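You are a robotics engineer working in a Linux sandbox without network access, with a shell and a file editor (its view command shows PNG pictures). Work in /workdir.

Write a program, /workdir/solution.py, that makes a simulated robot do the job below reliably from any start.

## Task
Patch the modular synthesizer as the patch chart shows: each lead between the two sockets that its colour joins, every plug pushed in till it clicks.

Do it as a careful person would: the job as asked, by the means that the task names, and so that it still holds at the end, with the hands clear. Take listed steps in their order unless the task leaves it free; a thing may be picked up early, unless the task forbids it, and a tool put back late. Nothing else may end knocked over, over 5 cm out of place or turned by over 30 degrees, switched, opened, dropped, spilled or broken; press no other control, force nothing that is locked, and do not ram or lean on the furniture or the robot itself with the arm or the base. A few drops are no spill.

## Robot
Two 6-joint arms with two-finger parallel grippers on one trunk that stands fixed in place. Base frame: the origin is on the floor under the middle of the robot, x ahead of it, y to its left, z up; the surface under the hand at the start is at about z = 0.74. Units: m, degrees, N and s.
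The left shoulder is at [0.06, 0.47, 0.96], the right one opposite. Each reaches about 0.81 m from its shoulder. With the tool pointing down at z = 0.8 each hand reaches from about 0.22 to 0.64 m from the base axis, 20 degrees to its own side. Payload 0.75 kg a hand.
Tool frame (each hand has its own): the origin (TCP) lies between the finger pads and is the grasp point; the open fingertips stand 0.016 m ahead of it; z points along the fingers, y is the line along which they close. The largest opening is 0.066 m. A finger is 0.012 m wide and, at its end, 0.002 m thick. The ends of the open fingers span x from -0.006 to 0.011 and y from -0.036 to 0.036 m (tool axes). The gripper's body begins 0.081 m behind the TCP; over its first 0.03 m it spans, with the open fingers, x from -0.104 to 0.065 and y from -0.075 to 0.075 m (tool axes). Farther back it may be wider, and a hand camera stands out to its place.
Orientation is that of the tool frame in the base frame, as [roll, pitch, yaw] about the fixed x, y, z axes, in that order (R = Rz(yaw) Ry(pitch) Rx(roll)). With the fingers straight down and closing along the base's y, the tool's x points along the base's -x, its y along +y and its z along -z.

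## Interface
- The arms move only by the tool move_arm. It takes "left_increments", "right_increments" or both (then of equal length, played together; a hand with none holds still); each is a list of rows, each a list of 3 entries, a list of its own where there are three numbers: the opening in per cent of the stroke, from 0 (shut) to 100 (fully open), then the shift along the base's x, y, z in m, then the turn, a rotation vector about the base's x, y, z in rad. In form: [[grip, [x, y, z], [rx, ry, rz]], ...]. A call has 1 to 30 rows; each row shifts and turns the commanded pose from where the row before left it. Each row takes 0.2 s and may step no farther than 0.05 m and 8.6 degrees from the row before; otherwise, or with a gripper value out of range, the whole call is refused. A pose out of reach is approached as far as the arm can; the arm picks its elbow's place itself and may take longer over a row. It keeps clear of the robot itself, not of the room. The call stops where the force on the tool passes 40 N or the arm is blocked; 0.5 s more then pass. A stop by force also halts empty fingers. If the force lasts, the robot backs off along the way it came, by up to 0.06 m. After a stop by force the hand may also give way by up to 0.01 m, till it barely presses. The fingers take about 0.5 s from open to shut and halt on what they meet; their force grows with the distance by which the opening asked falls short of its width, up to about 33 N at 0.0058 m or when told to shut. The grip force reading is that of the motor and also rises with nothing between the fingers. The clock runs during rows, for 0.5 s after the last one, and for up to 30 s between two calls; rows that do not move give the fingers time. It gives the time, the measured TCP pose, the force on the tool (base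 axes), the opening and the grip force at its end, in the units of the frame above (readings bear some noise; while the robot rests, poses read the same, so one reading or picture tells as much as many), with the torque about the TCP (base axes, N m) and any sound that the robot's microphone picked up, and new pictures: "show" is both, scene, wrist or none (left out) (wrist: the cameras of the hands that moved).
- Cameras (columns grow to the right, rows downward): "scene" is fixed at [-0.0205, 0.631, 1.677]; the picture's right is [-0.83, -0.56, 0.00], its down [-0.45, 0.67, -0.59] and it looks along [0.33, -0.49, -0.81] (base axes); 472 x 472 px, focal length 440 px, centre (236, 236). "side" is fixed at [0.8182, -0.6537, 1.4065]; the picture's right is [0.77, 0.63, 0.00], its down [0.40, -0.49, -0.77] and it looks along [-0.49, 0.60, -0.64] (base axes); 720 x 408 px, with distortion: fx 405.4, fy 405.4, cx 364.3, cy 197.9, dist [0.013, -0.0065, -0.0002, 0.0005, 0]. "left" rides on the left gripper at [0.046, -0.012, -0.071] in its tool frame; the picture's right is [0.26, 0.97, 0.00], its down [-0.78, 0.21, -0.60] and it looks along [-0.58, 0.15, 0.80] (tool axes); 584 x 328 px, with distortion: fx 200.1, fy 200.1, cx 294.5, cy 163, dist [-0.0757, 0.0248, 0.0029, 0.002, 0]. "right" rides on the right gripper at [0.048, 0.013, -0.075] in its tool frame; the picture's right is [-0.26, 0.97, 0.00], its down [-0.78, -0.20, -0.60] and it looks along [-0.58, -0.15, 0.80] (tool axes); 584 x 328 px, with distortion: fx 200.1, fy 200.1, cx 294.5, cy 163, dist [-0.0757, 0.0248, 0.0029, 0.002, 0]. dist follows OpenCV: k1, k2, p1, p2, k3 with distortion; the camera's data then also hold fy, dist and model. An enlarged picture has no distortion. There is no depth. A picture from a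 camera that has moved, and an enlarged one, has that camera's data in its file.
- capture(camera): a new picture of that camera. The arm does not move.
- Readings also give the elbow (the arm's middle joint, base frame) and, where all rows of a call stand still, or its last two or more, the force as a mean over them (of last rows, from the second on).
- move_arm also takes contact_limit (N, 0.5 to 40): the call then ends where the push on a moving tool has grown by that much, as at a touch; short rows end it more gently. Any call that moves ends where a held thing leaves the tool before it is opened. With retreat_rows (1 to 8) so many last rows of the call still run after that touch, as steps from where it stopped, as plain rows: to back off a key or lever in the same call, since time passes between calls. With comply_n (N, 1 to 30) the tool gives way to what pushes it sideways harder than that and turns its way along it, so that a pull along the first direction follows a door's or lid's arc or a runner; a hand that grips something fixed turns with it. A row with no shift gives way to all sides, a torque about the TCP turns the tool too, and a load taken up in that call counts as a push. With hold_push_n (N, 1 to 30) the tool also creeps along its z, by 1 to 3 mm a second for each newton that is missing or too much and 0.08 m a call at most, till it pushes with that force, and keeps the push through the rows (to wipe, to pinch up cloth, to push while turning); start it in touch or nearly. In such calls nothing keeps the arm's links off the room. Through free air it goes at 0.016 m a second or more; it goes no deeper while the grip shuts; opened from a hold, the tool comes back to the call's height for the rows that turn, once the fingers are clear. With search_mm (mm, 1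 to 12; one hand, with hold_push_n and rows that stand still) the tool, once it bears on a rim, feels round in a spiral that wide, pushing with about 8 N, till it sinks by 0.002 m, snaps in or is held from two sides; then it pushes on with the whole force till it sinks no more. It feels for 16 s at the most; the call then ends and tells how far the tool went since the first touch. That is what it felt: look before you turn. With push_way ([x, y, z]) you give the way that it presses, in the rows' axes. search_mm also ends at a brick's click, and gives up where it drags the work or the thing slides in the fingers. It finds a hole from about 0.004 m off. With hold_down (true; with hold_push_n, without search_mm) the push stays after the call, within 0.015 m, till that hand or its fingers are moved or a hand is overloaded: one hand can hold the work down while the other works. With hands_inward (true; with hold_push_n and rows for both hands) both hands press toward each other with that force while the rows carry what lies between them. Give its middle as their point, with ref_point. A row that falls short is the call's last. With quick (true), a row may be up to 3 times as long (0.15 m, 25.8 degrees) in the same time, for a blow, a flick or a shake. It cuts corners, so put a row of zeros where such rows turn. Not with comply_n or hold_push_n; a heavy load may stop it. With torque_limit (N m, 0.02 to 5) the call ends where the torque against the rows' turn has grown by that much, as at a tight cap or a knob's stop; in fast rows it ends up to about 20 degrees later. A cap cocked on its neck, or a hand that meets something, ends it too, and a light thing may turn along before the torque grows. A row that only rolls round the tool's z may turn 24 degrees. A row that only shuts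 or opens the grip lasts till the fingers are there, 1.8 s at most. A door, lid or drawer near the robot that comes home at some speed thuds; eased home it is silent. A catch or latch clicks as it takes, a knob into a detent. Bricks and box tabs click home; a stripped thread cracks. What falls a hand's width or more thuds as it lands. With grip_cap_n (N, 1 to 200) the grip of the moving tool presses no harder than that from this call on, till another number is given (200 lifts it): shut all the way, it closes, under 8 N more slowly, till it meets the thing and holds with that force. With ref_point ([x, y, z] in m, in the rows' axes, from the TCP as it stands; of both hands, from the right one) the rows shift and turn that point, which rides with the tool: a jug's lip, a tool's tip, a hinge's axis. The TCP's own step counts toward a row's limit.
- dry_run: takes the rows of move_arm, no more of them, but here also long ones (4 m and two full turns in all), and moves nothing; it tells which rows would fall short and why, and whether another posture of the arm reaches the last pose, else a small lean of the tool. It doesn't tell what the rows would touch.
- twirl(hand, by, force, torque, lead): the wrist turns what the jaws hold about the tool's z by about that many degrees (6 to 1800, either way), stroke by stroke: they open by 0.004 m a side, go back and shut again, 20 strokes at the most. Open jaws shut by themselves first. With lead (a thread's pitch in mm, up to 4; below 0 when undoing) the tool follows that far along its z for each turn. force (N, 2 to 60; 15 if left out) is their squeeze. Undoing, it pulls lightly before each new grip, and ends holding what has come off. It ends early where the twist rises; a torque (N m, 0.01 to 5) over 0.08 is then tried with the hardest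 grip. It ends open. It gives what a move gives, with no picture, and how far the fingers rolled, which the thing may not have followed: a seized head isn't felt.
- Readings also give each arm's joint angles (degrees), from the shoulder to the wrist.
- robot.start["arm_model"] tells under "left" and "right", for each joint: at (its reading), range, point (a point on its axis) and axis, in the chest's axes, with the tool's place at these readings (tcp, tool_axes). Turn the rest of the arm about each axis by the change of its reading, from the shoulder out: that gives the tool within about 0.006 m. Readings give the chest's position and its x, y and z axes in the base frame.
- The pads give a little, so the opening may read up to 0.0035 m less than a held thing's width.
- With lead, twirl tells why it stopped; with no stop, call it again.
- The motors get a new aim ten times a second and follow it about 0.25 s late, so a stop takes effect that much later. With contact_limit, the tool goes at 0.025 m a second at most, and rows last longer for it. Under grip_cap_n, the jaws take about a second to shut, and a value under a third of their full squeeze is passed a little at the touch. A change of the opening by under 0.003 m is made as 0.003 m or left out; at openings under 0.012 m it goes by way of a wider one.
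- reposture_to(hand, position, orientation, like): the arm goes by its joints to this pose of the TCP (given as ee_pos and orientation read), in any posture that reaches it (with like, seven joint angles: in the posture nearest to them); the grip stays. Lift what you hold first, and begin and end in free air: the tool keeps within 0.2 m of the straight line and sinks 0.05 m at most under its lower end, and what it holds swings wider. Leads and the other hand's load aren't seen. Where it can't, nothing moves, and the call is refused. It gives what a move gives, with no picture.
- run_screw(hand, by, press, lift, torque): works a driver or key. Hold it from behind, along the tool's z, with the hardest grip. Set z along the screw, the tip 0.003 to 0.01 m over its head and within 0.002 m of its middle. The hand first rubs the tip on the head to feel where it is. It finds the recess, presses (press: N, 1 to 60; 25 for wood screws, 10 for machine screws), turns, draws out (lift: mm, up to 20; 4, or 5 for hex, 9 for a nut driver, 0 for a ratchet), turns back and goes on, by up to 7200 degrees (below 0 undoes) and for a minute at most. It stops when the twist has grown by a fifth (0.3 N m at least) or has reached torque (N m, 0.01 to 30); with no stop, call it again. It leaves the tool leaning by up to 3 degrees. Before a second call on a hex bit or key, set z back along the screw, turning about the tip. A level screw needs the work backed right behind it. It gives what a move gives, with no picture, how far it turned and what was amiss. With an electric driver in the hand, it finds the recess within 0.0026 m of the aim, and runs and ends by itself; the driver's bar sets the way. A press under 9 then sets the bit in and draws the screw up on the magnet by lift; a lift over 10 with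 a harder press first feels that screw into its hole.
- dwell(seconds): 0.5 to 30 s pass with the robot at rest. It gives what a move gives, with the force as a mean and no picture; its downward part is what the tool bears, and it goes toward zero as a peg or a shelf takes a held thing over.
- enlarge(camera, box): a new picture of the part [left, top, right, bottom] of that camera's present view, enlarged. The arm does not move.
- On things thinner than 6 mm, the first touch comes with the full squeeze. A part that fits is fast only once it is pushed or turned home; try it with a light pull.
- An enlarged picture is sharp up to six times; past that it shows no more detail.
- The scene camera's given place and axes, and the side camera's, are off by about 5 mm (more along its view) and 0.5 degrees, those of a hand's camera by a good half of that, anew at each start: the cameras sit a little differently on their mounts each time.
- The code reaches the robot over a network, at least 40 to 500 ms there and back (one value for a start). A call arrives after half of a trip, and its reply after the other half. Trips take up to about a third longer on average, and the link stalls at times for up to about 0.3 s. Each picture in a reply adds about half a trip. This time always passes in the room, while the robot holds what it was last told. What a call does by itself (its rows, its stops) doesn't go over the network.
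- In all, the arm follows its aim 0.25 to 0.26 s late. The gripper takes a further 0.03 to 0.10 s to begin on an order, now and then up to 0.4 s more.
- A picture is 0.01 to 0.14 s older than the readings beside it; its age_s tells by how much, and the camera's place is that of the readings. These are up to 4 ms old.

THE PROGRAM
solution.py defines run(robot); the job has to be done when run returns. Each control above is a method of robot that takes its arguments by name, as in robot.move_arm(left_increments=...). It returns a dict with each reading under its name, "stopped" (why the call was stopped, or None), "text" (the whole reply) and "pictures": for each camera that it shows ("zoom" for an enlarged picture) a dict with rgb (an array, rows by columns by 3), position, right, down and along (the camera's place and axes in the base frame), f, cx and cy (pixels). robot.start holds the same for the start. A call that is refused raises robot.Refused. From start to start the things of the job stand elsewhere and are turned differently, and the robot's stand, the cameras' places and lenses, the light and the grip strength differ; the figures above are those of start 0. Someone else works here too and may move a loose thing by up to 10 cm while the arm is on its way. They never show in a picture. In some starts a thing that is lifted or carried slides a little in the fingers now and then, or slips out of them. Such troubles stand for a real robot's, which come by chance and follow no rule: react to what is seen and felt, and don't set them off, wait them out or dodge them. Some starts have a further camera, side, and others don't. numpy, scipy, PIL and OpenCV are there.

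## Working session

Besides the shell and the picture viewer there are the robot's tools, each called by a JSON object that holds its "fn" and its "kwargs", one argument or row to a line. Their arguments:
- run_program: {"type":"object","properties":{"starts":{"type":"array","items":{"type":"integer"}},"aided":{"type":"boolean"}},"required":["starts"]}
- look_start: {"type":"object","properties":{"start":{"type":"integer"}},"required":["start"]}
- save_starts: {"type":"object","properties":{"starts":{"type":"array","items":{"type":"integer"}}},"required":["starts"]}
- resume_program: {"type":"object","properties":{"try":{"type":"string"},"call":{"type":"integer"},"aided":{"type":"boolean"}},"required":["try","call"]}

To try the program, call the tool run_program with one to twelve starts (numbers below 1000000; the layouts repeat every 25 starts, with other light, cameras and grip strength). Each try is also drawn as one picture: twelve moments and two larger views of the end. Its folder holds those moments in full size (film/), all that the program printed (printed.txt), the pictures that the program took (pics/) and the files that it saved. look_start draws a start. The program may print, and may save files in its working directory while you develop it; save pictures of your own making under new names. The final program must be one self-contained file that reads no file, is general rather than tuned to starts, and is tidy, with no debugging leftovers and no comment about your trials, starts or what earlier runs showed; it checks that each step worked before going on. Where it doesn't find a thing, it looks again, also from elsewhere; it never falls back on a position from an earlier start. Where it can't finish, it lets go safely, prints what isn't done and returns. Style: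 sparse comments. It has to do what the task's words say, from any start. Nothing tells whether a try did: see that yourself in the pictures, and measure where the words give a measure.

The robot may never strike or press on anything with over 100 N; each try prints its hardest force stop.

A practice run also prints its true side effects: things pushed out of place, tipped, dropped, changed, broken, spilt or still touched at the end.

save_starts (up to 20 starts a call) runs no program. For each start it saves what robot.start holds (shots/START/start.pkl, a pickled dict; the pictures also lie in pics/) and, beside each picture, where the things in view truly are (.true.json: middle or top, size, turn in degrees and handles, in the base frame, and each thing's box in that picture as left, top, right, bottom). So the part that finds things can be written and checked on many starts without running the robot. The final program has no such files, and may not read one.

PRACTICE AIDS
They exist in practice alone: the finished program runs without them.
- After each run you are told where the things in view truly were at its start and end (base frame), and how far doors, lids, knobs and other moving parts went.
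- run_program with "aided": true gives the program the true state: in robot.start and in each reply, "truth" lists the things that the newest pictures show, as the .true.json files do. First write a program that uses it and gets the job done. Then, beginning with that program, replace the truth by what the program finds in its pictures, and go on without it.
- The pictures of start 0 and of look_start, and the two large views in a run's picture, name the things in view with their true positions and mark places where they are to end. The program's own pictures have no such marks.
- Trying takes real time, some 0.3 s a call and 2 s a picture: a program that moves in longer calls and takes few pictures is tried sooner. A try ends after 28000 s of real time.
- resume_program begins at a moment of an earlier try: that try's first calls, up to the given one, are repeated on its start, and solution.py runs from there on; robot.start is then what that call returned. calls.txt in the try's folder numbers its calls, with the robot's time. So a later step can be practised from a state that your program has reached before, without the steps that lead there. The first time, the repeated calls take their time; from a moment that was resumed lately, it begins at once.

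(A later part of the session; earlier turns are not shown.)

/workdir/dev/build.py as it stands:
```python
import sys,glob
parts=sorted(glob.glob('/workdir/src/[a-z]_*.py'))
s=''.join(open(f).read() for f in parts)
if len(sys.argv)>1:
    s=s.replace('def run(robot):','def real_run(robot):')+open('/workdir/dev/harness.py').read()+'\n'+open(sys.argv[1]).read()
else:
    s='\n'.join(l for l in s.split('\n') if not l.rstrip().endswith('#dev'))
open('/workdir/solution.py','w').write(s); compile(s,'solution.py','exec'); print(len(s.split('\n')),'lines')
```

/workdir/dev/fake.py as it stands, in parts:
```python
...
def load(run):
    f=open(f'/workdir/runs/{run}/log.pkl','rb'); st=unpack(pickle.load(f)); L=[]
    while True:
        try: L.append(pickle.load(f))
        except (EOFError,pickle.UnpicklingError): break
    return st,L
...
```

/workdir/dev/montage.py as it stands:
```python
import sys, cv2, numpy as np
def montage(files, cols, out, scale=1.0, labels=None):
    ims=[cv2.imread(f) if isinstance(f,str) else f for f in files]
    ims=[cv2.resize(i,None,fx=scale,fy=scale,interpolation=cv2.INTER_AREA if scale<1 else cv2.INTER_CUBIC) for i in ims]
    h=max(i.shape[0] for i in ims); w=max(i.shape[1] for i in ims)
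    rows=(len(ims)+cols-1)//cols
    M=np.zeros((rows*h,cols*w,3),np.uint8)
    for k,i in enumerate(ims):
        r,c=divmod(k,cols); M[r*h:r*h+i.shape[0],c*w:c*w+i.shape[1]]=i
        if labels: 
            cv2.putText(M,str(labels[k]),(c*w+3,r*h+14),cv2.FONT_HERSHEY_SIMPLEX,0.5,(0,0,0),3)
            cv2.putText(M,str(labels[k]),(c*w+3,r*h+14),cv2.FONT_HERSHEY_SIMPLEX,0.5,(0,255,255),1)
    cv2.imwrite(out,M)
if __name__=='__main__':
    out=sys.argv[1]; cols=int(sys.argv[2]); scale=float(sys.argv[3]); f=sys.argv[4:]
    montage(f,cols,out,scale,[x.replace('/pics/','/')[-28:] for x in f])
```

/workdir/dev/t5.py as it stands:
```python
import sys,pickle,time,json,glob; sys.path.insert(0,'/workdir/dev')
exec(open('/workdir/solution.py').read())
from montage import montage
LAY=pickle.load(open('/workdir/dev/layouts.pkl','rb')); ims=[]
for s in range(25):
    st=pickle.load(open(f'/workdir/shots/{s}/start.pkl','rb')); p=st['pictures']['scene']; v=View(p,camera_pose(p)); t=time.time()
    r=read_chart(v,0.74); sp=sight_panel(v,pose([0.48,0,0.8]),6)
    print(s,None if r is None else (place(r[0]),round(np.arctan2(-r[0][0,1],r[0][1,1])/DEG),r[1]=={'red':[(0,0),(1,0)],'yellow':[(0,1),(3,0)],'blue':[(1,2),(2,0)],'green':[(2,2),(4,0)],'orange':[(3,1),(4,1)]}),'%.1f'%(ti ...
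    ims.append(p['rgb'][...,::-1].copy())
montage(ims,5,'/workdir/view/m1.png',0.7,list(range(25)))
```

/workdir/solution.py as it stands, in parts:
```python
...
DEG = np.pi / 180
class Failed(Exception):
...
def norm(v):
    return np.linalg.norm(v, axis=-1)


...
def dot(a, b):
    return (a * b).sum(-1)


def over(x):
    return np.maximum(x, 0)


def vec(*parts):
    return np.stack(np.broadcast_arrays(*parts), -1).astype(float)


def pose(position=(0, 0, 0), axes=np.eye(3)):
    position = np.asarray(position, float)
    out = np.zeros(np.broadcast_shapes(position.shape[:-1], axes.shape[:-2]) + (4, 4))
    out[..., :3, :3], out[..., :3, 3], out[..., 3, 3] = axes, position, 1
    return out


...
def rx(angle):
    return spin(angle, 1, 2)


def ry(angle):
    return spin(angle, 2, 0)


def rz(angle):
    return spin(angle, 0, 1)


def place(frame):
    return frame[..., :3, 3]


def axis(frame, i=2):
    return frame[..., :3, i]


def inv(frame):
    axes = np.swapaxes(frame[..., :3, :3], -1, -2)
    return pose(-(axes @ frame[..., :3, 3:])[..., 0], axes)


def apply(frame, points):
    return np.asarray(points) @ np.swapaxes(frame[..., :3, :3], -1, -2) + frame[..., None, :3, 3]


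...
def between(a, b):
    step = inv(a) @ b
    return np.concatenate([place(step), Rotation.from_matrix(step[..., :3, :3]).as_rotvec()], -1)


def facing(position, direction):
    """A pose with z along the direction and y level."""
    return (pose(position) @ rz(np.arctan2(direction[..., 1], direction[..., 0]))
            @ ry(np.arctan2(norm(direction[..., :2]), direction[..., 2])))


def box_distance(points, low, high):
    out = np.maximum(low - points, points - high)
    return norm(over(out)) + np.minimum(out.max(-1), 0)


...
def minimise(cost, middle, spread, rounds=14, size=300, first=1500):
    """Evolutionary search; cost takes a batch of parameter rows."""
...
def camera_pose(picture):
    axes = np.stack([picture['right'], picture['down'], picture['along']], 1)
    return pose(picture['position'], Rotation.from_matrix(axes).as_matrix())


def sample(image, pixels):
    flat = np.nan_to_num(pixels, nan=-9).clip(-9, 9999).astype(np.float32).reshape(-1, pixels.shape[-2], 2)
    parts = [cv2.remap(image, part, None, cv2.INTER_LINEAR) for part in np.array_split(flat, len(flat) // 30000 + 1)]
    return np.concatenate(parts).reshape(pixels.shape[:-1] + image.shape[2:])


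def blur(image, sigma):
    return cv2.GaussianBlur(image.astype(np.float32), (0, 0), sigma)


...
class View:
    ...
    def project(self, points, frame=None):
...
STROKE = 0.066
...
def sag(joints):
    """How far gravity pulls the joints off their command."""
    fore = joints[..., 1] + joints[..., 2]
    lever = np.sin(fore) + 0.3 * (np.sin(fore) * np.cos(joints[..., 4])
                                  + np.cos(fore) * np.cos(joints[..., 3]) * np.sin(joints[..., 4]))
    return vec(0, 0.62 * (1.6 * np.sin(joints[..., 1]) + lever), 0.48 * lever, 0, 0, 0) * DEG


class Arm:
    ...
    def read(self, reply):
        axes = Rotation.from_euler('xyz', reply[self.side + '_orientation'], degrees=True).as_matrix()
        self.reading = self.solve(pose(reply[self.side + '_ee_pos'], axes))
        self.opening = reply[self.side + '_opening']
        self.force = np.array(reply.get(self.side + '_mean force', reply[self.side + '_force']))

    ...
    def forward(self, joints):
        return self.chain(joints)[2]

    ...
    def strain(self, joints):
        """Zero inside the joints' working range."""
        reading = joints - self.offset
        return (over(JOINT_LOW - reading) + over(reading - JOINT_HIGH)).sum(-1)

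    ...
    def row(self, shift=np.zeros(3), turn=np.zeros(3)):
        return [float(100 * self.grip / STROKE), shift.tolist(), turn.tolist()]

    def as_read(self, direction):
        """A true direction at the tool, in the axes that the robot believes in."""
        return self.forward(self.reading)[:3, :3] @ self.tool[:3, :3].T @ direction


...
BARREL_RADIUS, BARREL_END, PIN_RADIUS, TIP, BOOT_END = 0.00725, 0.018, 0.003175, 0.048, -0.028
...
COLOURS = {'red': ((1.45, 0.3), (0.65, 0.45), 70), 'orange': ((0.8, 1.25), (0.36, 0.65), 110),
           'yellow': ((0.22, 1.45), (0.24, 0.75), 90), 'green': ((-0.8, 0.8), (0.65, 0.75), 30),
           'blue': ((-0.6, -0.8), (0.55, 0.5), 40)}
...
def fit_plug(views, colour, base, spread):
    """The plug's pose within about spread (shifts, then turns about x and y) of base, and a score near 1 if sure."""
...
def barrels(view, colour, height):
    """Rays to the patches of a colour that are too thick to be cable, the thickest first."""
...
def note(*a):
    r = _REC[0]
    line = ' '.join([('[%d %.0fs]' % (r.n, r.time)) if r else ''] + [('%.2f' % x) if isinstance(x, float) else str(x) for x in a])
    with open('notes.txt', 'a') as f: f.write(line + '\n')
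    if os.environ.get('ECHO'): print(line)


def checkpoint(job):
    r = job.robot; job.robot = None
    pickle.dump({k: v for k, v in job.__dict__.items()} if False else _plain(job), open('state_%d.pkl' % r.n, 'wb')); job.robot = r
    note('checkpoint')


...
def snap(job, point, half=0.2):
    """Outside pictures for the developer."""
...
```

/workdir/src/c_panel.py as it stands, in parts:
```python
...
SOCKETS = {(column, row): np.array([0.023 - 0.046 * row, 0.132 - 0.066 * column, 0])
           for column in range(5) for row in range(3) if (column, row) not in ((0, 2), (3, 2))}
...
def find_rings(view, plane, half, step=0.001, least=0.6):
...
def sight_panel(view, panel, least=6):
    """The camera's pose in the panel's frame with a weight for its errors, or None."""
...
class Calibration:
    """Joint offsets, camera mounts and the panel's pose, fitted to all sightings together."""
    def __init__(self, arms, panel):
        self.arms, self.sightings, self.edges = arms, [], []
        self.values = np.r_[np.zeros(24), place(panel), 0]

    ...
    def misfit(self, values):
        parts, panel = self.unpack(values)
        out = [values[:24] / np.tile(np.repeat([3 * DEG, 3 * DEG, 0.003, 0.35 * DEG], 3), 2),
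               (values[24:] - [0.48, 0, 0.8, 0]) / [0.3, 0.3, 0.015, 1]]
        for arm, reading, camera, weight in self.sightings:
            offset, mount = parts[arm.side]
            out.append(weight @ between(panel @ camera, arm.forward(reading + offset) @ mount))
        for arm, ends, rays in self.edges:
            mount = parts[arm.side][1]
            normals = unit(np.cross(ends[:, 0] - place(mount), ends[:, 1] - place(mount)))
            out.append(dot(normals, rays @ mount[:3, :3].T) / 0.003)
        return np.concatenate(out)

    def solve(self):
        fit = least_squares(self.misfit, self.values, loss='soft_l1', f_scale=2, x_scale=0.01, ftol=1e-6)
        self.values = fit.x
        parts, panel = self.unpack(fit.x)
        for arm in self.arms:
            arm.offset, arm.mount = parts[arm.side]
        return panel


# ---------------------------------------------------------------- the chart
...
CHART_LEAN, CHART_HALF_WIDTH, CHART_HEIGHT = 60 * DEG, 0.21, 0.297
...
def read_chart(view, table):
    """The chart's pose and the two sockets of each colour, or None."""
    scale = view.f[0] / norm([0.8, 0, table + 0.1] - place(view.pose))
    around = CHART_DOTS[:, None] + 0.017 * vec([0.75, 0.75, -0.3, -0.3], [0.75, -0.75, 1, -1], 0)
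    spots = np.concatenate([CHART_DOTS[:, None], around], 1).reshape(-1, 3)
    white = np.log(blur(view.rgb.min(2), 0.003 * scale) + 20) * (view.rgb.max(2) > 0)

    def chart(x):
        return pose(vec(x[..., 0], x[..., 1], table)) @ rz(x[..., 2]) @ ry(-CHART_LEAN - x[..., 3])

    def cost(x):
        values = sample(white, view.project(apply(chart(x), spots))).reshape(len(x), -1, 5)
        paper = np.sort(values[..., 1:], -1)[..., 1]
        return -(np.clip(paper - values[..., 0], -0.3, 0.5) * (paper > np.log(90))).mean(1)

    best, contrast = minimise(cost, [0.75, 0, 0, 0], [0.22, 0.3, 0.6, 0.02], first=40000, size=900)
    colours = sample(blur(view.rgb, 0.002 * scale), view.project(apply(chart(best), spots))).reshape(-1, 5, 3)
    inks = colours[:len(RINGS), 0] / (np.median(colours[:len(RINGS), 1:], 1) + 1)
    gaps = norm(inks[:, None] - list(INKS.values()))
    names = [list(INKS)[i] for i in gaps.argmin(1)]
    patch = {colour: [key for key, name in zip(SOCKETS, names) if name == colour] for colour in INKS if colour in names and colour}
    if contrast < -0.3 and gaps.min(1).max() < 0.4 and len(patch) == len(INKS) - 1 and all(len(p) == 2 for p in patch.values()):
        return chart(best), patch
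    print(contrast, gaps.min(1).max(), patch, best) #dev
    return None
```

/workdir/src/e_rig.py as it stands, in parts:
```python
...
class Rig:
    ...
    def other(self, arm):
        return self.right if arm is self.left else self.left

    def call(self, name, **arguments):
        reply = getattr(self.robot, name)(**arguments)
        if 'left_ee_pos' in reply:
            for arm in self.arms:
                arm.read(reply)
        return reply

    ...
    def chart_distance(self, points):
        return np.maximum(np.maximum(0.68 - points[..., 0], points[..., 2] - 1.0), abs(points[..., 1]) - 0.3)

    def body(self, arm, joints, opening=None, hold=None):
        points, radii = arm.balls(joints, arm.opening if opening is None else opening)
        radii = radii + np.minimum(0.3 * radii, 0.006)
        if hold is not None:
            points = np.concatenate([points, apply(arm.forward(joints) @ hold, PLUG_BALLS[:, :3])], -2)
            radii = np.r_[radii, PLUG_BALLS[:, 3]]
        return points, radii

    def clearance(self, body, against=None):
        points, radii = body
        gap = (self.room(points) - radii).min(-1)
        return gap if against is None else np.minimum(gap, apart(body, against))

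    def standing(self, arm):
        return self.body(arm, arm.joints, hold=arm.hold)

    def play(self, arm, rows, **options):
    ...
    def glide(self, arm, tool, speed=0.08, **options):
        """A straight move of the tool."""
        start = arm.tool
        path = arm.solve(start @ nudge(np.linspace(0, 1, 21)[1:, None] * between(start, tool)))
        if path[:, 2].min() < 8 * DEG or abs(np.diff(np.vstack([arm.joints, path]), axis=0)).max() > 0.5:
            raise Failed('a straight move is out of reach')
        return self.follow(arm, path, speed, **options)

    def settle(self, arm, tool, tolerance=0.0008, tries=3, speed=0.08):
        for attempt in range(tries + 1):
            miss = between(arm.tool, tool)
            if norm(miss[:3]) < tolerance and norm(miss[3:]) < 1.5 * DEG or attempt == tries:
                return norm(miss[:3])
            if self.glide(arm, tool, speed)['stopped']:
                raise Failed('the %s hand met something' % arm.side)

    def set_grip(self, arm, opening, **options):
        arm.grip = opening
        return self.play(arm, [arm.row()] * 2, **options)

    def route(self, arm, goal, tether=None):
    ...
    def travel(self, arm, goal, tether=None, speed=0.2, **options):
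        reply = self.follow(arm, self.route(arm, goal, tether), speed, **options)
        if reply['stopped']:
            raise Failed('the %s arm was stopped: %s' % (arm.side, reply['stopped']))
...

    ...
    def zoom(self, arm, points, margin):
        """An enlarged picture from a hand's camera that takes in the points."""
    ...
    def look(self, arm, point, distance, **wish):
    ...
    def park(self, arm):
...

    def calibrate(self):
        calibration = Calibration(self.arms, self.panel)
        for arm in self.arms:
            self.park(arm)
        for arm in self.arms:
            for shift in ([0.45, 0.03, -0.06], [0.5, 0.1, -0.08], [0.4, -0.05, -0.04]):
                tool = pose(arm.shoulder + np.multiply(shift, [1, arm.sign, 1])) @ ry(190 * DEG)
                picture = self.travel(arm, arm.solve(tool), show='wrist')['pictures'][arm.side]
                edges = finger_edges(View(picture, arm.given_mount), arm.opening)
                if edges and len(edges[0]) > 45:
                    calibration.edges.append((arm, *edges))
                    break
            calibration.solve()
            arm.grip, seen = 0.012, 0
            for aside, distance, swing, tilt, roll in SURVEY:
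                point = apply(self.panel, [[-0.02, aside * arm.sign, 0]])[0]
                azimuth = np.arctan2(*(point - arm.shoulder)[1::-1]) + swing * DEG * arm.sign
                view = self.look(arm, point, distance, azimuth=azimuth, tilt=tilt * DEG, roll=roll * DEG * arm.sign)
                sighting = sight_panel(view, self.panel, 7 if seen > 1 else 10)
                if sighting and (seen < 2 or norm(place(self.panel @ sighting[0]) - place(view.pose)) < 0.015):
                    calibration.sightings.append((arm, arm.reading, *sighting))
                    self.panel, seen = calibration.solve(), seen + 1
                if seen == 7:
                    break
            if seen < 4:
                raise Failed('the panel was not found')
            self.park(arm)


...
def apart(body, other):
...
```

View /workdir/view/m1.png

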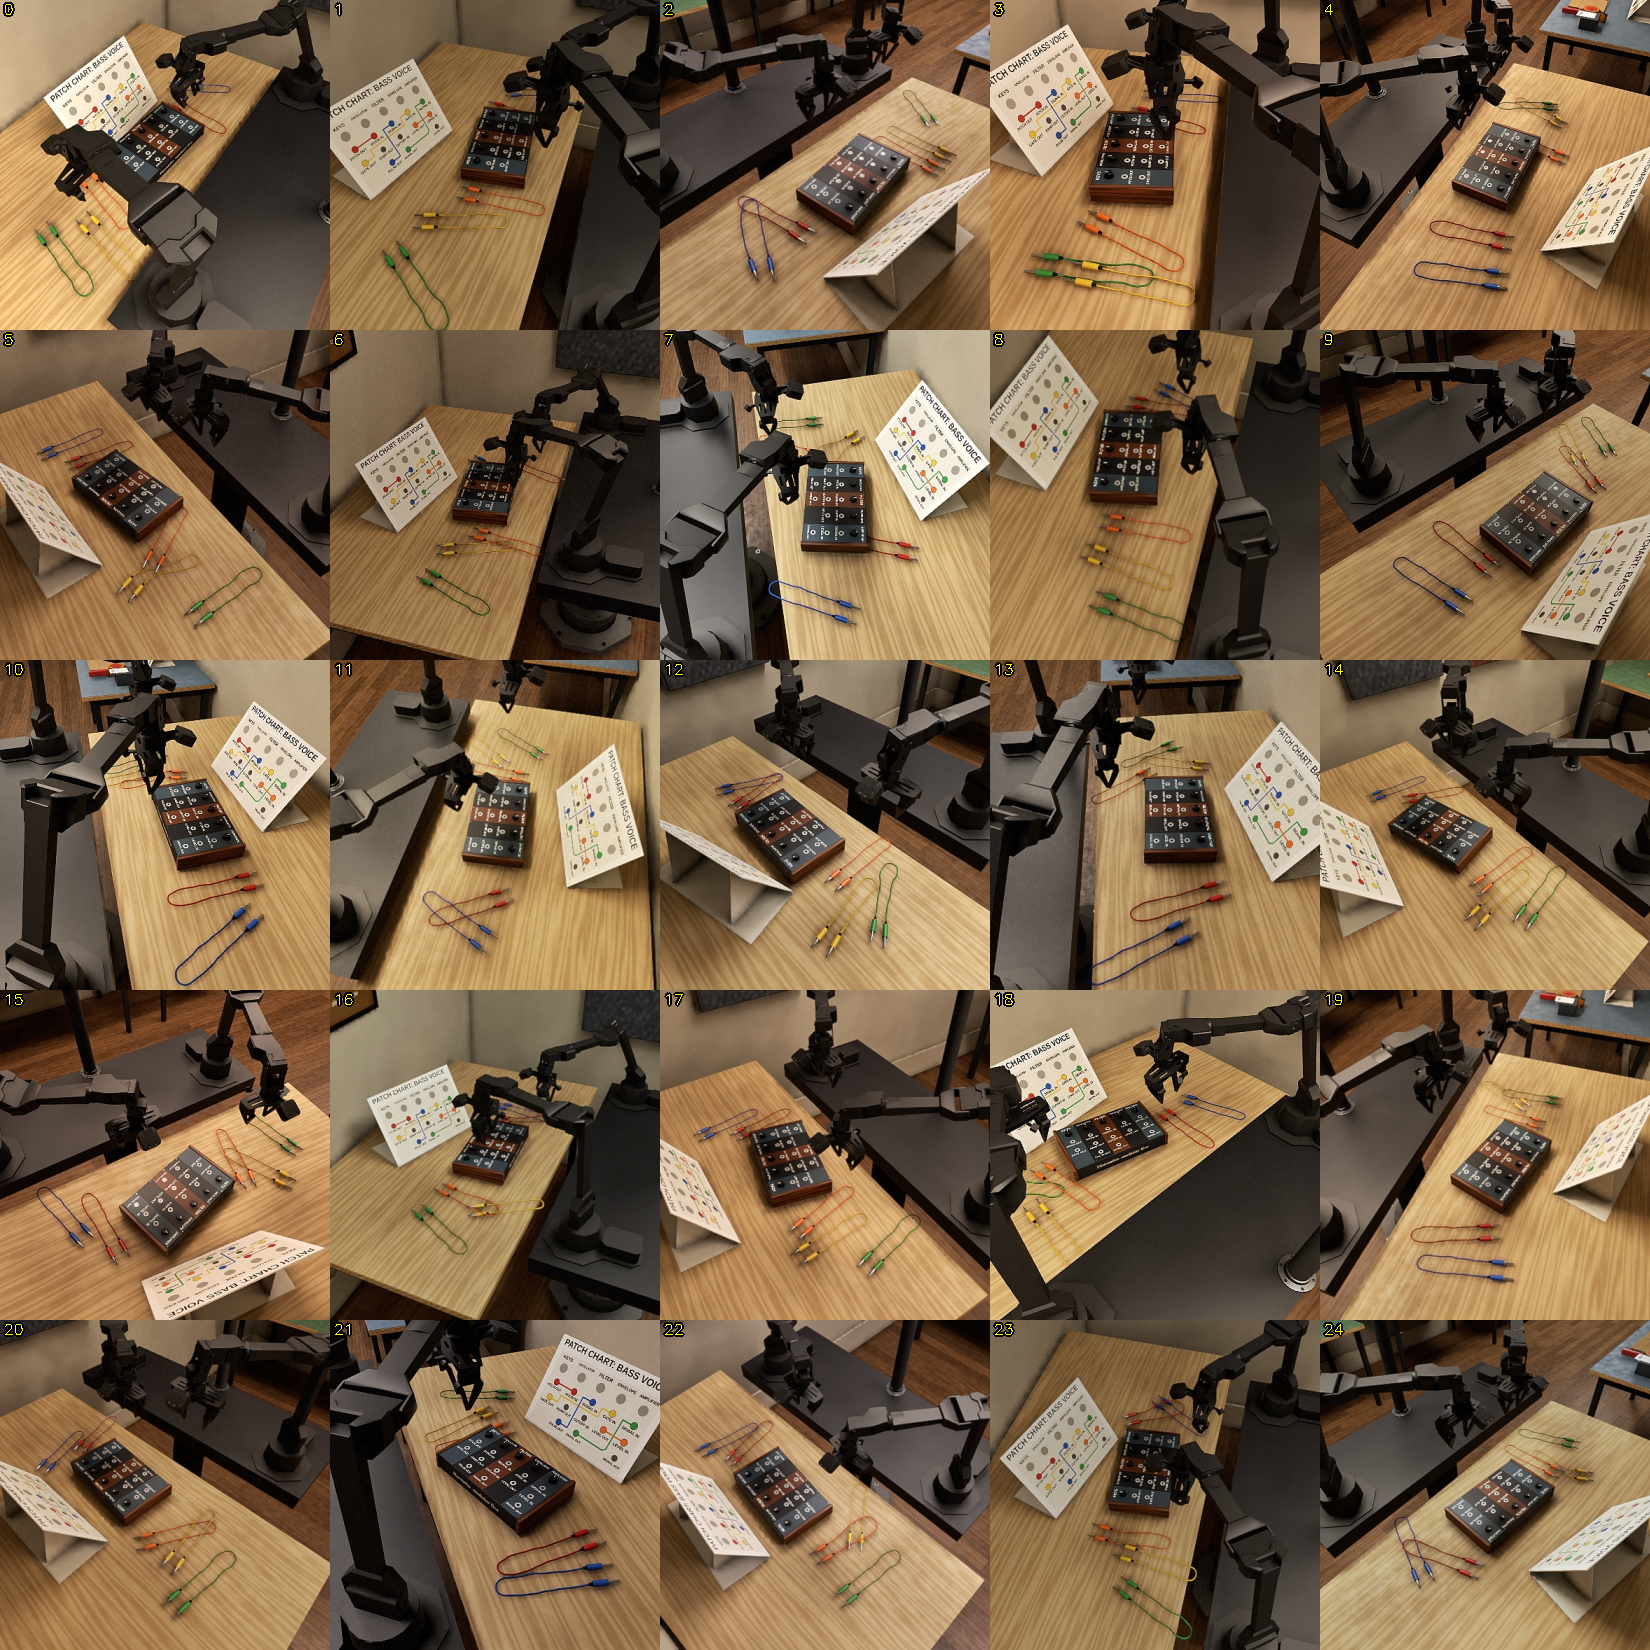

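```bash
cd /workdir/src; python3 - <<'E'
p='c_panel.py'; s=open(p).read()
old=s[s.index("    def cost(x):\n        values = sample(white"):s.index("    colours = sample(blur(view.rgb, 0.002")]
new='''    def cost(x, most):
        values = sample(white, view.project(apply(chart(x), spots))).reshape(len(x), -1, 5)
        paper = np.sort(values[..., 1:], -1)[..., 1]
        return -(np.clip(paper - values[..., 0], -0.3, most) * (paper > np.log(90))).mean(1)

    best, contrast = minimise(lambda x: cost(x, 0.5), [0.72, 0, 0, 0], [0.24, 0.33, 0.6, 0.01], first=40000, size=900)
    best, _ = minimise(lambda x: cost(x, 3), best, [0.01, 0.01, 0.05, 0.01])
'''
s=s.replace(old,new).replace("0.003 * scale) + 20) * (view.rgb.max(2) > 0)","0.004 * scale) + 20)")
open(p,'w').write(s)
p='e_rig.py'; s=open(p).read()
s=s.replace('''        return np.maximum(np.maximum(0.68 - points[..., 0], points[..., 2] - 1.0), abs(points[..., 1]) - 0.3)
''','''        sheet = pose([0.55, 0, self.table]) @ ry(-CHART_LEAN) if self.chart is None else self.chart
        local = (points - place(sheet)) @ sheet[:3, :3]
        return box_distance(local, np.array([-0.2, -CHART_HALF_WIDTH, -0.25]), np.array([CHART_HEIGHT, CHART_HALF_WIDTH, 0.003]))
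''')
s=s.replace('''        calibration = Calibration(self.arms, self.panel)
        for arm in self.arms:
            self.park(arm)
''','''        for arm in self.arms:
            self.park(arm)
        self.glimpse()
        calibration = Calibration(self.arms, self.panel)
''')
s=s.replace('''    def calibrate(self):''','''    def glimpse(self):
        """A rough place of the panel, from the fixed camera."""
        picture = self.call('capture', camera='scene')['pictures']['scene']
        view = View(picture, camera_pose(picture))
        sighting = sight_panel(view, self.panel)
        if sighting:
            panel = view.pose @ inv(sighting[0])
            ray = place(panel) - place(view.pose)
            middle = place(panel) + ray * (place(self.panel)[2] - place(panel)[2]) / ray[2]
            self.panel = pose(middle) @ rz(np.arctan2(panel[1, 0], panel[0, 0]))

    def read_chart(self):
        for arm, distance, aside in ((self.left, 0.5, 0), (self.right, 0.5, 0), (self.left, 0.45, 0.15), (self.right, 0.45, -0.15)):
            point = np.array([0.76, place(self.panel)[1] + aside, self.table + 0.12])
            view = self.look(arm, point, distance, tilt=45 * DEG)
            result = read_chart(view, self.table)
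            if result:
                self.chart = result[0]
            self.park(arm)
            if result:
                return result[1]
        raise Failed('the chart could not be read')

    def calibrate(self):''')
s=s.replace("self.values = np.r_[np.zeros(24), place(panel), 0]","")
s=s.replace("sighting = sight_panel(view, self.panel, 7 if seen > 1 else 10)","sighting = sight_panel(view, self.panel, 6 if seen > 1 else 8)")
open(p,'w').write(s)
p='c_panel.py'; s=open(p).read()
s=s.replace("self.values = np.r_[np.zeros(24), place(panel), 0]","self.values = self.guess = np.r_[np.zeros(24), place(panel), np.arctan2(panel[1, 0], panel[0, 0])]")
s=s.replace("(values[24:] - [0.48, 0, 0.8, 0]) / [0.3, 0.3, 0.015, 1]]","(values - self.guess)[24:] / [0.1, 0.1, 0.015, 1]]")
open(p,'w').write(s)
E
cat > f_job.py <<'E'


# ---------------------------------------------------------------- the job

PAD = 0.0037
PIN_GRIP, BARREL_GRIP = 0.033, -0.002
LEASH = 0.34


def grasp(angle, along, depth):
    """A plug's pose in the tool's frame: its angle to the fingers, where on it they close, and where in them it lies."""
    return pose(vec(PAD, 0, depth)) @ ry(angle) @ pose(vec(0, 0, -along))


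class Plug:
    def __init__(self, colour):
        self.colour, self.pose, self.socket, self.mate = colour, None, None, None


class Job(Rig):
    def awkward(self, arm, joints):
        """Soft cost of a posture: near a joint's limit or a singularity."""
        q = joints - arm.offset
        return (30 * arm.strain(joints) + 3 * over(35 * DEG - q[..., 4]) ** 2 + 3 * over(35 * DEG - q[..., 2]) ** 2
                + 0.1 * q[..., 3] ** 2 + 0.02 * q[..., 5] ** 2)

    def spot(self, view, colour):
        found = []
        for ray in barrels(view, colour, self.table + BARREL_RADIUS)[:6]:
            point = place(view.pose) + ray * (self.table + BARREL_RADIUS - place(view.pose)[2]) / ray[2]
            if all(norm(point - place(plug)) > 0.018 for plug, _ in found):
                found.append(fit_plug([view], colour, facing(point, X), [0.001, 0.015, 0.015, 3.3, 0.02]))
        return [plug for plug, score in found if score > 0.6]

    def plan_pick(self, arm, plug, along):
        against = self.standing(self.other(arm))
        slope = abs(axis(plug)[2])

        def tools(x):
            return plug @ rz(x[..., 0]) @ inv(grasp(x[..., 1], along, x[..., 2]))

        def cost(x):
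            tool = tools(x)
            q, before = arm.solve(tool), arm.solve(tool @ pose(-0.04 * Z))
            gap = self.clearance(self.body(arm, q, 0.028), against)
            return (self.awkward(arm, q) + 30 * arm.strain(before) + 2000 * over(0.001 - gap) + 8 * axis(tool, 1)[..., 2] ** 2
                    + 0.5 * (abs(x[..., 1]) - 75 * DEG) ** 2 + 300 * over(x[..., 2] - 0.012) + 30 * abs(x[..., 2] - 0.004))

        best, value = minimise(cost, [0, -75 * DEG, 0.009], [np.pi, 50 * DEG, 0.005])
        note('pick plan', best / DEG, best[2] * 1000, value, arm.solve(tools(best)) / DEG) #dev
        return tools(best), value

    def pick(self, arm, plug, along):
        tool, _ = self.plan_pick(arm, plug.pose, along)
        arm.grip = 0.04
        self.travel(arm, arm.solve(tool @ pose(-0.045 * Z)))
        view = self.zoom(arm, apply(plug.pose, np.outer([BOOT_END, TIP], Z)), 0.02)
        plug.pose, score = fit_plug([view], plug.colour, facing(place(plug.pose), axis(plug.pose)), [0.002, 0.012, 0.012, 0.3, 0.03])
        note('close', place(plug.pose) * 1000, self.table * 1000, axis(plug.pose), score) #dev
        tool, _ = self.plan_pick(arm, plug.pose, along)
        arm.grip = 0.026
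        self.settle(arm, tool @ pose(-0.012 * Z), 0.001, 2)
        miss = self.settle(arm, tool, 0.001, 2, 0.04)
        note('at pick', between(tool, arm.tool)[:3] * 1000, arm.force) #dev
        self.set_grip(arm, 0)
        arm.plug, arm.hold = plug, inv(arm.tool) @ plug.pose
        note('gripped', arm.opening * 1000) #dev
        self.glide(arm, pose(0.05 * Z) @ arm.tool)
        self.inspect(arm)

    def inspect(self, arm):
        view = self.zoom(arm, apply(arm.tool @ arm.hold, np.outer([BOOT_END, TIP], Z)), 0.018)
        along = axis(arm.hold)
        base = pose(place(arm.hold) * [1, 0, 1]) @ ry(np.arctan2(along[0], along[2]))
        plug, score = fit_plug([view], arm.plug.colour, arm.tool @ base, [0.008, 0.0015, 0.008, 0.04, 0.3])
        arm.hold = inv(arm.tool) @ plug
        note('in hand', place(arm.hold) * 1000, float(np.arctan2(arm.hold[0, 2], arm.hold[2, 2]) / DEG), float(arm.hold[1, 2] / DEG), 'was', place(base) * 1000, float(np.arctan2(along[0], along[2]) / DEG), score, arm.opening * 1000) #dev
        return view

    def seat(self, key):
        return self.panel @ pose(SOCKETS[key] + BARREL_END * Z) @ ry(np.pi)

    def plan_insert(self, arm, key, hold=None):
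        def holds(x):
            return grasp(x[..., 1], BARREL_GRIP, 0.004) if hold is None else hold

        def tools(x):
            return self.seat(key) @ rz(x[..., 0]) @ inv(holds(x))

        def cost(x):
            tool = tools(x)
            q, before = arm.solve(tool), arm.solve(pose(0.05 * Z) @ tool)
            gap = self.clearance(self.body(arm, q, 0.03))
            return self.awkward(arm, q) + self.awkward(arm, before) + 300 * over(0.003 - gap) + 3 * (x[..., 1] - 30 * DEG) ** 2

        best, value = minimise(cost, [0, 35 * DEG], [np.pi, 25 * DEG], rounds=8, size=100, first=500)
        note('insert plan', key, best / DEG, value, arm.solve(tools(best)) / DEG) #dev
        return tools(best), holds(best), value

    def plan_handover(self, giver, hold, tether):
        taker = self.other(giver)

        def plugs(x):
            return pose(x[..., :3]) @ rx(x[..., 3]) @ ry(np.pi + x[..., 4])

        def joints(x):
            tool = plugs(x) @ rz(x[..., 6]) @ inv(hold)
            return giver.solve(plugs(x) @ rz(x[..., 5]) @ inv(giver.hold)), taker.solve(tool), taker.solve(tool @ pose(-0.045 * Z))

        def cost(x):
            give, take, before = joints(x)
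            a, b = self.body(giver, give, 0.025), self.body(taker, take, 0.04)
            cost = self.awkward(giver, give) + self.awkward(taker, take) + 30 * taker.strain(before)
            cost += 200 * (over(0.03 - self.clearance(a)) + over(0.03 - self.clearance(b)) + over(0.012 - apart(a, b)))
            cost += 1.5 * dot(x[..., 3:5], x[..., 3:5]) + 20 * over(norm(x[..., :3] - tether) - LEASH)
            return cost + 10 * norm(x[..., :3] - home) ** 2 + 3 * x[..., 2]

        home = place(self.panel) + [-0.03, 0.08 * giver.sign, 0.1]
        best, value = minimise(cost, np.r_[home, 0, 0, 0, 0], [0.1, 0.15, 0.06, 0.7, 0.7, np.pi, np.pi], rounds=20, first=2500)
        note('handover plan', best[:3] * 1000, best[3:] / DEG, value, joints(best)[0] / DEG, joints(best)[1] / DEG) #dev
        return joints(best)

    def hand_over(self, giver, hold, tether):
        taker, plug = self.other(giver), giver.plug
        give, take, before = self.plan_handover(giver, hold, tether)
        self.travel(giver, give, tether, speed=0.15)
        self.inspect(giver)
        snap(self, place(giver.tool)) #dev
        taker.grip = 0.04
        self.travel(taker, before)
        plug.pose = giver.tool @ giver.hold
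        view = self.zoom(taker, apply(plug.pose, np.outer([BOOT_END, TIP], Z)), 0.02)
        seen, score = fit_plug([view], plug.colour, plug.pose, [0.005, 0.005, 0.005, 0.1, 0.1])
        note('taker sees', between(plug.pose, seen)[:3] * 1000, between(plug.pose, seen)[3:] / DEG, score) #dev
        turns = np.linspace(-np.pi, np.pi, 721)
        tools = seen @ rz(turns) @ inv(hold)
        tool = tools[norm(between(taker.forward(take), tools)[:, 3:]).argmin()]
        self.settle(taker, tool @ pose(-0.02 * Z), 0.002, 1)
        self.settle(taker, tool, 0.001, 2, 0.04)
        note('at handover', between(tool, taker.tool)[:3] * 1000, taker.force, giver.force) #dev
        snap(self, place(giver.tool), 0.12) #dev
        self.set_grip(taker, 0)
        note('gripped', taker.opening * 1000, taker.force, giver.force) #dev
        taker.plug, taker.hold = plug, inv(taker.tool) @ seen
        self.set_grip(giver, 0.025)
        giver.plug = giver.hold = None
        self.glide(giver, giver.tool @ pose(-0.05 * Z))
        self.inspect(taker)

    def insert(self, arm, key, tether):
        tool, _, _ = self.plan_insert(arm, key, arm.hold)
        self.travel(arm, arm.solve(pose(0.048 * Z) @ tool), tether, speed=0.15)
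        for height in (0.036, 0.034, None):
            view = self.inspect(arm)
            rings = find_rings(view, self.panel @ pose(SOCKETS[key]), (0.03, 0.03), 0.0005, 0.4)
            note('rings', rings * 1000) #dev
            ring = rings[norm(rings).argmin()] if len(rings) and norm(rings).min() < 0.006 else np.zeros(3)
            seat = pose(self.panel[:3, :3] @ ring) @ self.seat(key)
            note('tip', (inv(seat) @ arm.tool @ arm.hold @ [0, 0, TIP, 1])[:3] * 1000, axis(inv(seat) @ arm.tool @ arm.hold) / DEG) #dev
            if height is None:
                break
            tools = seat @ rz(np.linspace(-np.pi, np.pi, 721)) @ inv(arm.hold)
            tool = tools[norm(between(arm.tool, tools)[:, 3:]).argmin()]
            self.settle(arm, pose(height * Z) @ tool, 0.0006, 2, 0.04)
        snap(self, place(arm.tool), 0.15) #dev
        for force in (12, 25):
            self.play(arm, [arm.row()] * 10, hold_push_n=force, search_mm=5, push_way=arm.as_read(-Z).tolist())
            note('pushed', (inv(seat) @ arm.tool @ arm.hold)[:3, 3] * 1000, arm.force, arm.opening * 1000) #dev
            self.inspect(arm)
            note('plug at', (inv(seat) @ arm.tool @ arm.hold)[:3, 3] * 1000) #dev
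        arm.lead = -sag(arm.joints)
        self.set_grip(arm, 0.03)
        self.seated[key] = arm.plug
        arm.plug = arm.hold = None
        self.glide(arm, arm.tool @ pose(-0.06 * Z))
        snap(self, place(arm.tool), 0.25) #dev
E
cat > ../dev/x5.py <<'E'
def experiment(robot):
    J=Job(robot); J.calibrate()
    note('panel',place(J.panel)*1000,[a.offset/DEG for a in J.arms],[place(a.mount)*1000 for a in J.arms])
    patch=J.read_chart(); note(patch,place(J.chart))
    L={}
    for a in J.arms:
        a.grip=STROKE
        for y in(0.28,0.5):
            v=J.look(a,np.array([0.5,y*a.sign,0.745]),0.3,tilt=0.0,aim=-22*DEG)
            for c in COLOURS:
                for pl in J.spot(v,c):
                    note('   ',c,place(pl)*1000,float(np.arctan2(axis(pl)[1],axis(pl)[0])/DEG))
                    if all(norm(place(pl)-place(o))>0.015 for o in L.setdefault(c,[])): L[c].append(pl)
        J.park(a)
    J.L=L; checkpoint(J)
    g,t=J.right,J.left
    A,B=Plug('red'),Plug('red'); A.pose,B.pose=sorted(L['red'],key=lambda p:-p[1,3])[:2]
    J.pick(g,A,PIN_GRIP); checkpoint(J)
    J.hand_over(g,J.plan_insert(t,(0,0))[1],place(B.pose)); checkpoint(J)
    J.insert(t,(0,0),place(B.pose))
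    J.park(t); snap(J,place(J.panel),0.35)
E
cd ..; python3 dev/build.py dev/x5.py; python3 dev/t5.py | grep -c True; cat > dev/t3.py <<'E'
import sys,pickle,time,os; sys.path.insert(0,'/workdir/dev')
exec(open('/workdir/solution.py').read()); os.environ['ECHO']='1'; os.chdir('/tmp')
class Fake:
    def __init__(s,n): s.start=pickle.load(open(f'/workdir/shots/{n}/start.pkl','rb'))
J=Job(Fake(11)); J.panel=pose([0.449,0.014,0.801])@rz(0.09); J.chart=pose([0.7,0.03,0.74])@rz(0.2)@ry(-CHART_LEAN)
for a in J.arms: a.reading=a.solve(pose(a.shoulder + [0.3, -0.04 * a.sign, 0]) @ ry(np.pi))
pl=facing([0.498,-0.26,0.7473],np.array([0.88,0.47,0])); g,t=J.right,J.left
t0=time.time(); tool,_=J.plan_pick(g,pl,PIN_GRIP); g.reading=g.solve(pose(0.05*Z)@tool); g.hold=inv(tool)@pl; print(time.time()-t0)
tool,h,_=J.plan_insert(t,(0,0)); print(time.time()-t0)
a,b,c=J.plan_handover(g,h,place(pl)); print(time.time()-t0)
p=J.route(g,a,place(pl)); print(place(g.forward(p[::5])),time.time()-t0); g.reading=a; p=J.route(t,c); print(place(t.forward(p[::5])),time.time()-t0)
E
python3 dev/t3.py
```

```text
1133 lines
14
 pick plan [ -0.03 -80.01   0.63] 10.92 0.21 [25.62 54.24 73.42  0.59 42.36 -2.89]
0.21336078643798828
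 insert plan (0, 0) [44.39 22.54] 0.07 [-38.82  40.79  86.32  -0.31  30.35   0.65]
0.23172950744628906
 handover plan [ 398.14 -107.34  885.82] [-12.01 -10.5   50.61  46.29] 2.93 [24.17 60.23 64.11 59.8  87.8  52.15] [-62.62  57.55  46.82  15.88  39.41 -26.63]
0.5639002323150635
[[ 0.53 -0.24  0.81]
 [ 0.53 -0.23  0.82]
 [ 0.53 -0.21  0.84]
 [ 0.52 -0.18  0.87]
 [ 0.5  -0.15  0.89]
 [ 0.48 -0.13  0.9 ]
 [ 0.45 -0.11  0.9 ]
 [ 0.43 -0.11  0.89]] 1.0998079776763916
[[ 0.37  0.43  0.96]
 [ 0.43  0.39  0.96]
 [ 0.47  0.34  0.98]
 [ 0.5   0.26  1.  ]
 [ 0.51  0.18  1.02]
 [ 0.5   0.1   1.03]
 [ 0.47  0.02  1.02]
 [ 0.42 -0.05  0.99]] 1.5129570960998535
```

{"fn": "run_program", "kwargs": {
  "starts": [11,0],
  "aided": true
}}

```text
start 11: the program ran to its end; ended at 189 s after 76 calls; force stops 0; side effects: none; picture: runs/007_start11/film.png
truly, at the start (base frame, m): red synthesizer lead middle [0.395, -0.345, 0.743]; red synthesizer plug middle [0.508, -0.253, 0.747], turned 118.0 degrees; red synthesizer plug middle [0.534, -0.288, 0.747], turned 123.0 degrees; yellow synthesizer lead middle [0.268, 0.423, 0.743]; yellow synthesizer plug middle [0.401, 0.358, 0.747], turned 55.0 degrees; yellow synthesizer plug middle [0.376, 0.321, 0.747], turned 55.0 degrees; blue synthesizer lead middle [0.359, -0.357, 0.745]; blue synthesizer plug middle [0.505, -0.388, 0.748], turned 70.0 degrees; blue synthesizer plug middle [0.484, -0.437, 0.747], turned 68.0 degrees; green synthesizer lead middle [0.419, 0.493, 0.743]; green synthesizer plug middle [0.558, 0.44, 0.747], turned 61.0 degrees; green synthesizer plug middle [0.537, 0.402, 0.747], turned 61.0 degrees; orange synthesizer lead middle [0.34, 0.28, 0.743]; orange synthesizer plug middle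 [0.488, 0.29, 0.747], turned 85.0 degrees; orange synthesizer plug middle [0.485, 0.246, 0.747], turned 85.0 degrees; modular synthesizer middle [0.449, 0.014, 0.771], turned -85.0 degrees
truly, at the end (base frame, m): red synthesizer lead middle [0.482, -0.049, 0.821]; red synthesizer plug middle [0.45, 0.141, 0.807], turned 79.0 degrees; red synthesizer plug middle [0.51, -0.252, 0.752], turned 84.0 degrees; yellow synthesizer lead middle [0.268, 0.423, 0.743]; yellow synthesizer plug middle [0.401, 0.358, 0.747], turned 55.0 degrees; yellow synthesizer plug middle [0.376, 0.321, 0.747], turned 55.0 degrees; blue synthesizer lead middle [0.459, -0.261, 0.757]; blue synthesizer plug middle [0.508, -0.394, 0.748], turned 5.0 degrees; blue synthesizer plug middle [0.453, -0.414, 0.748], turned 13.0 degrees; green synthesizer lead middle [0.419, 0.493, 0.743]; green synthesizer plug middle [0.558, 0.44, 0.747], turned 61.0 degrees; green synthesizer plug middle [0.537, 0.402, 0.747], turned 61.0 degrees; orange synthesizer lead middle [0.34, 0.28, 0.743]; orange synthesizer plug middle [0.488, 0.29, 0.747], turned 85.0 degrees; orange synthesizer plug middle [0.485, 0.246, 0.747], turned 85.0 degrees; modular amplifier knob middle [0.524, -0.111, 0.807], turned to 0.0 degrees (shut -135.0, open 135.0)
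truly, parts that move: modular keys knob turns from -135 (shut) to 135 (open) degrees: -0 at the start, -0 to -0 on the way, 0 at the end; modular oscillator knob turns from -135 (shut) to 135 (open) degrees: -0 at the start, -0 to -0 on the way, -0 at the end; modular envelope knob turns from -135 (shut) to 135 (open) degrees: -0 at the start, -0 to -0 on the way, -0 at the end; modular amplifier knob turns from -135 (shut) to 135 (open) degrees: -0 at the start, -0 to -0 on the way, 0 at the end

start 0: the program ran to its end; ended at 107 s after 31 calls; force stops 0; side effects: none; picture: runs/007_start0/film.png
truly, at the start (base frame, m): red synthesizer lead middle [0.341, -0.21, 0.743]; red synthesizer plug middle [0.489, -0.205, 0.747], turned 83.0 degrees; red synthesizer plug middle [0.484, -0.249, 0.747], turned 83.0 degrees; yellow synthesizer lead middle [0.291, 0.439, 0.743]; yellow synthesizer plug middle [0.44, 0.432, 0.747], turned 79.0 degrees; yellow synthesizer plug middle [0.431, 0.389, 0.747], turned 79.0 degrees; blue synthesizer lead middle [0.431, -0.393, 0.743]; blue synthesizer plug middle [0.549, -0.302, 0.747], turned 119.0 degrees; blue synthesizer plug middle [0.57, -0.341, 0.747], turned 119.0 degrees; green synthesizer lead middle [0.381, 0.549, 0.743]; green synthesizer plug middle [0.529, 0.534, 0.747], turned 76.0 degrees; green synthesizer plug middle [0.518, 0.491, 0.747], turned 76.0 degrees; orange synthesizer lead middle [0.414, 0.32, 0.743]; orange synthesizer plug middle [0.561, 0.301, 0.747], turned 74.0 degrees; orange synthesizer plug middle [0.549, 0.259, 0.747], turned 74.0 degrees; modular amplifier knob middle [0.481, -0.109, 0.807], turned to -0.0 degrees (shut -135.0, open 135.0)
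truly, at the end (base frame, m): red synthesizer lead middle [0.341, -0.21, 0.743]; red synthesizer plug middle [0.489, -0.205, 0.747], turned 83.0 degrees; red synthesizer plug middle [0.484, -0.249, 0.747], turned 83.0 degrees; yellow synthesizer lead middle [0.291, 0.439, 0.743]; yellow synthesizer plug middle [0.44, 0.432, 0.747], turned 79.0 degrees; yellow synthesizer plug middle [0.431, 0.389, 0.747], turned 79.0 degrees; blue synthesizer lead middle [0.431, -0.393, 0.743]; blue synthesizer plug middle [0.549, -0.302, 0.747], turned 119.0 degrees; blue synthesizer plug middle [0.57, -0.341, 0.747], turned 119.0 degrees; green synthesizer lead middle [0.381, 0.549, 0.743]; green synthesizer plug middle [0.529, 0.534, 0.747], turned 76.0 degrees; green synthesizer plug middle [0.518, 0.491, 0.747], turned 76.0 degrees; orange synthesizer lead middle [0.414, 0.32, 0.743]; orange synthesizer plug middle [0.561, 0.301, 0.747], turned 74.0 degrees; orange synthesizer plug middle [0.549, 0.259, 0.747], turned 74.0 degrees; modular keys knob middle [0.506, 0.153, 0.807], turned to -0.0 degrees (shut -135.0, open 135.0)
truly, parts that move: modular amplifier knob turns from -135 (shut) to 135 (open) degrees: -0 at the start, -0 to -0 on the way, -0 at the end; modular keys knob turns from -135 (shut) to 135 (open) degrees: -0 at the start, -0 to -0 on the way, -0 at the end; modular oscillator knob turns from -135 (shut) to 135 (open) degrees: -0 at the start, -0 to -0 on the way, -0 at the end; modular envelope knob turns from -135 (shut) to 135 (open) degrees: -0 at the start, -0 to -0 on the way, -0 at the end
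-0.40218765 0.6879680225126746 {'red': [(0, 0), (1, 0)], 'yellow': [(0, 1), (3, 0)], 'blue': [(2, 0)], 'green': [(4, 0)], 'orange': [(3, 1), (4, 1)]} [ 0.58 -0.   -0.02  0.  ]
-0.39245376 0.6879680225126746 {'red': [(0, 0), (1, 0)], 'yellow': [(0, 1), (3, 0)], 'blue': [(2, 0)], 'green': [(4, 0)], 'orange': [(3, 1), (4, 1)]} [ 0.58  0.    0.02 -0.02]
-0.37526348 0.6879680225126746 {'red': [(0, 0), (1, 0)], 'yellow': [(0, 1), (3, 0)], 'blue': [(2, 0)], 'green': [(4, 0)], 'orange': [(3, 1), (4, 1)]} [ 0.58 -0.   -0.03  0.01]
-0.3638898 0.6879680225126746 {'red': [(0, 0), (1, 0)], 'yellow': [(0, 1), (3, 0)], 'blue': [(2, 0)], 'green': [(4, 0)], 'orange': [(3, 1), (4, 1)]} [ 0.58  0.   -0.01  0.  ]
Traceback (most recent call last):
  File "solution.py", line 1108, in run
    experiment(rec)
    ~~~~~~~~~~^^^^^
  File "solution.py", line 1115, in experiment
    patch=J.read_chart(); note(patch,place(J.chart))
  File "solution.py", line 805, in read_chart
    raise Failed('the chart could not be read')
<run_path>.Failed: the chart could not be read
```

```bash
cd /workdir; cat runs/007_start11/notes.txt; cat runs/007_start0/notes.txt | tail -42
```

```text
[23 82s] panel [451.3   13.   799.73] [array([-2.26,  1.01, -1.02,  6.13, -1.09,  1.3 ]), array([-0.77,  0.5 , -0.33,  0.73,  0.48,  4.  ])] [array([ 49.5 ,  -8.61, -73.78]), array([ 47.06,  11.82, -77.75])]
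[25 88s] {'red': [(0, 0), (1, 0)], 'yellow': [(0, 1), (3, 0)], 'blue': [(1, 2), (2, 0)], 'green': [(2, 2), (4, 0)], 'orange': [(3, 1), (4, 1)]} [0.7  0.02 0.74]
[26 90s]     yellow [875.74 107.67 746.12] -13.80
[26 90s]     green [535.67 406.51 745.95] -29.95
[26 90s]     green [557.04 444.43 746.21] -31.45
[26 90s]     green [786.12 -33.7  746.05] -36.11
[27 93s]     orange [481.78 248.68 745.78] -5.94
[27 93s]     orange [490.45 283.95 734.22] -5.02
[27 93s]     green [556.59 447.1  746.17] -30.40
[29 97s]     red [ 498.86 -262.49  750.33] 28.11
[29 97s]     red [ 525.97 -296.98  746.05] 32.39
[29 97s]     blue [ 477.84 -439.77  737.76] -22.63
[29 97s]     blue [ 498.38 -389.07  740.79] -20.61
[30 100s]     red [ 498.76 -263.7   745.6 ] 28.44
[30 100s]     red [ 526.67 -295.59  740.67] 32.87
[30 100s]     blue [ 494.5  -390.45  745.91] -21.84
[30 100s]     blue [ 473.72 -438.24  745.67] -23.83
[31 103s] checkpoint
[31 103s] pick plan [ -0.09 -77.86   0.38] 6.70 0.08 [25.3  53.47 75.59  0.79 38.86 -3.39]
[33 106s] close [ 500.82 -259.59  744.58] 738.73 [ 0.89  0.46 -0.  ] 1.06
[33 106s] pick plan [  0.02 -87.97   0.69] 12.00 0.27 [25.61 59.56 62.37  0.1  56.24 -1.94]
[37 111s] at pick [-1.52  1.03 -0.16] [0.8 0.2 1.6]
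[38 112s] gripped 4.70
[40 114s] in hand [39.22 -0.03  9.73] -86.17 -0.30 was [38.8   0.   10.27] -87.38 0.99 4.70
[40 114s] checkpoint
[40 114s] insert plan (0, 0) [28.56 24.  ] 0.06 [-41.46  41.36  86.04  14.21  30.39 -28.64]
[40 114s] handover plan [ 409.16 -114.18  889.74] [-11.19  -8.68  44.15  59.04] 2.92 [ 22.72  69.47  50.75  61.96 100.71  55.09] [-59.85  59.55  42.11   3.65  40.38  -3.29]
[42 120s] in hand [39.82  0.08  8.18] -86.14 -0.24 was [39.22  0.    9.73] -86.17 1.03 4.70
[46 125s] taker sees [ 5.59  1.74 -4.  ] [ 0.03 -2.95 -0.  ] 1.10
[49 129s] at handover [-0.22  1.41  0.03] [-6.4  9.6 -0.6] [-5.6 -2.9  0.9]
[52 131s] gripped 13.70 [-6.15  9.39  0.52] [-5.25 -3.12  1.29]
[55 134s] in hand [ 6.1   0.13 11.04] 11.56 0.70 was [5.04 0.   5.72] 23.80 0.84 13.70
[55 134s] checkpoint
[55 134s] insert plan (0, 0) [38.83 30.03] 0.00 [-38.85  45.81  73.68   0.43  48.93  -5.37]
[57 138s] in hand [ 3.65  0.65 12.72] 21.79 -0.98 was [ 6.1   0.   11.04] 11.56 1.08 13.70
[57 138s] rings [[-0.39  1.55  0.  ]]
[57 138s] tip [3.13 0.39 3.76] [ 9.15  5.21 56.32]
[60 141s] in hand [ 2.69  1.16 14.13] 24.66 -1.33 was [ 3.65  0.   12.72] 21.79 1.04 13.70
[60 141s] rings [[-0.18  1.02  0.  ]]
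[60 141s] tip [ 6.48 -2.94 12.24] [ 2.68  1.27 57.22]
[63 143s] in hand [ 6.36 -0.21  5.82] 18.77 0.63 was [ 2.69  0.   14.13] 24.66 0.83 13.70
[63 143s] rings [[-0.28  1.33  0.  ]]
[63 143s] tip [4.57 0.52 8.69] [-5.47 -2.07 57.  ]
[66 163s] # None ['the left tool went since the first touch: [-0.0012, -0.0008, -0.0026]']
[66 163s] pushed [  7.06  -4.48 -27.58] [-0.17 -0.76  8.62] 13.70
[67 163s] in hand [14.51 -0.99  6.88] -8.01 7.40 was [6.36 0.   5.82] 18.77 0.83 13.70
[67 163s] plug at [ 12.76  -0.93 -22.79]
[68 182s] # None ['the left tool went since the first touch: [0.0021, -0.0014, -0.0367]']
[68 182s] pushed [11.02 -2.67 14.28] [ 0.8  -1.06 10.26] 13.70
[69 182s] in hand [13.25  0.31 11.03] -23.49 1.05 was [14.51  0.    6.88] -8.01 0.97 13.70
[69 182s] plug at [ 7.93 -3.56 17.46]
[23 82s] panel [430.64  22.75 799.83] [array([-1.19,  0.05,  0.05,  0.98, -2.32, -1.17]), array([-0.33,  0.56, -0.38, -1.52,  2.21,  2.04])] [array([ 52.77, -12.74, -82.1 ]), array([ 47.02,  13.76, -72.59])]
[31 107s] Traceback (most recent call last):
  File "solution.py", line 1108, in run
    experiment(rec)
    ~~~~~~~~~~^^^^^
  File "solution.py", line 1115, in experiment
    patch=J.read_chart(); note(patch,place(J.chart))
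  File "solution.py", line 805, in read_chart
    raise Failed('the chart could not be read')
<run_path>.Failed: the chart could not be read
```

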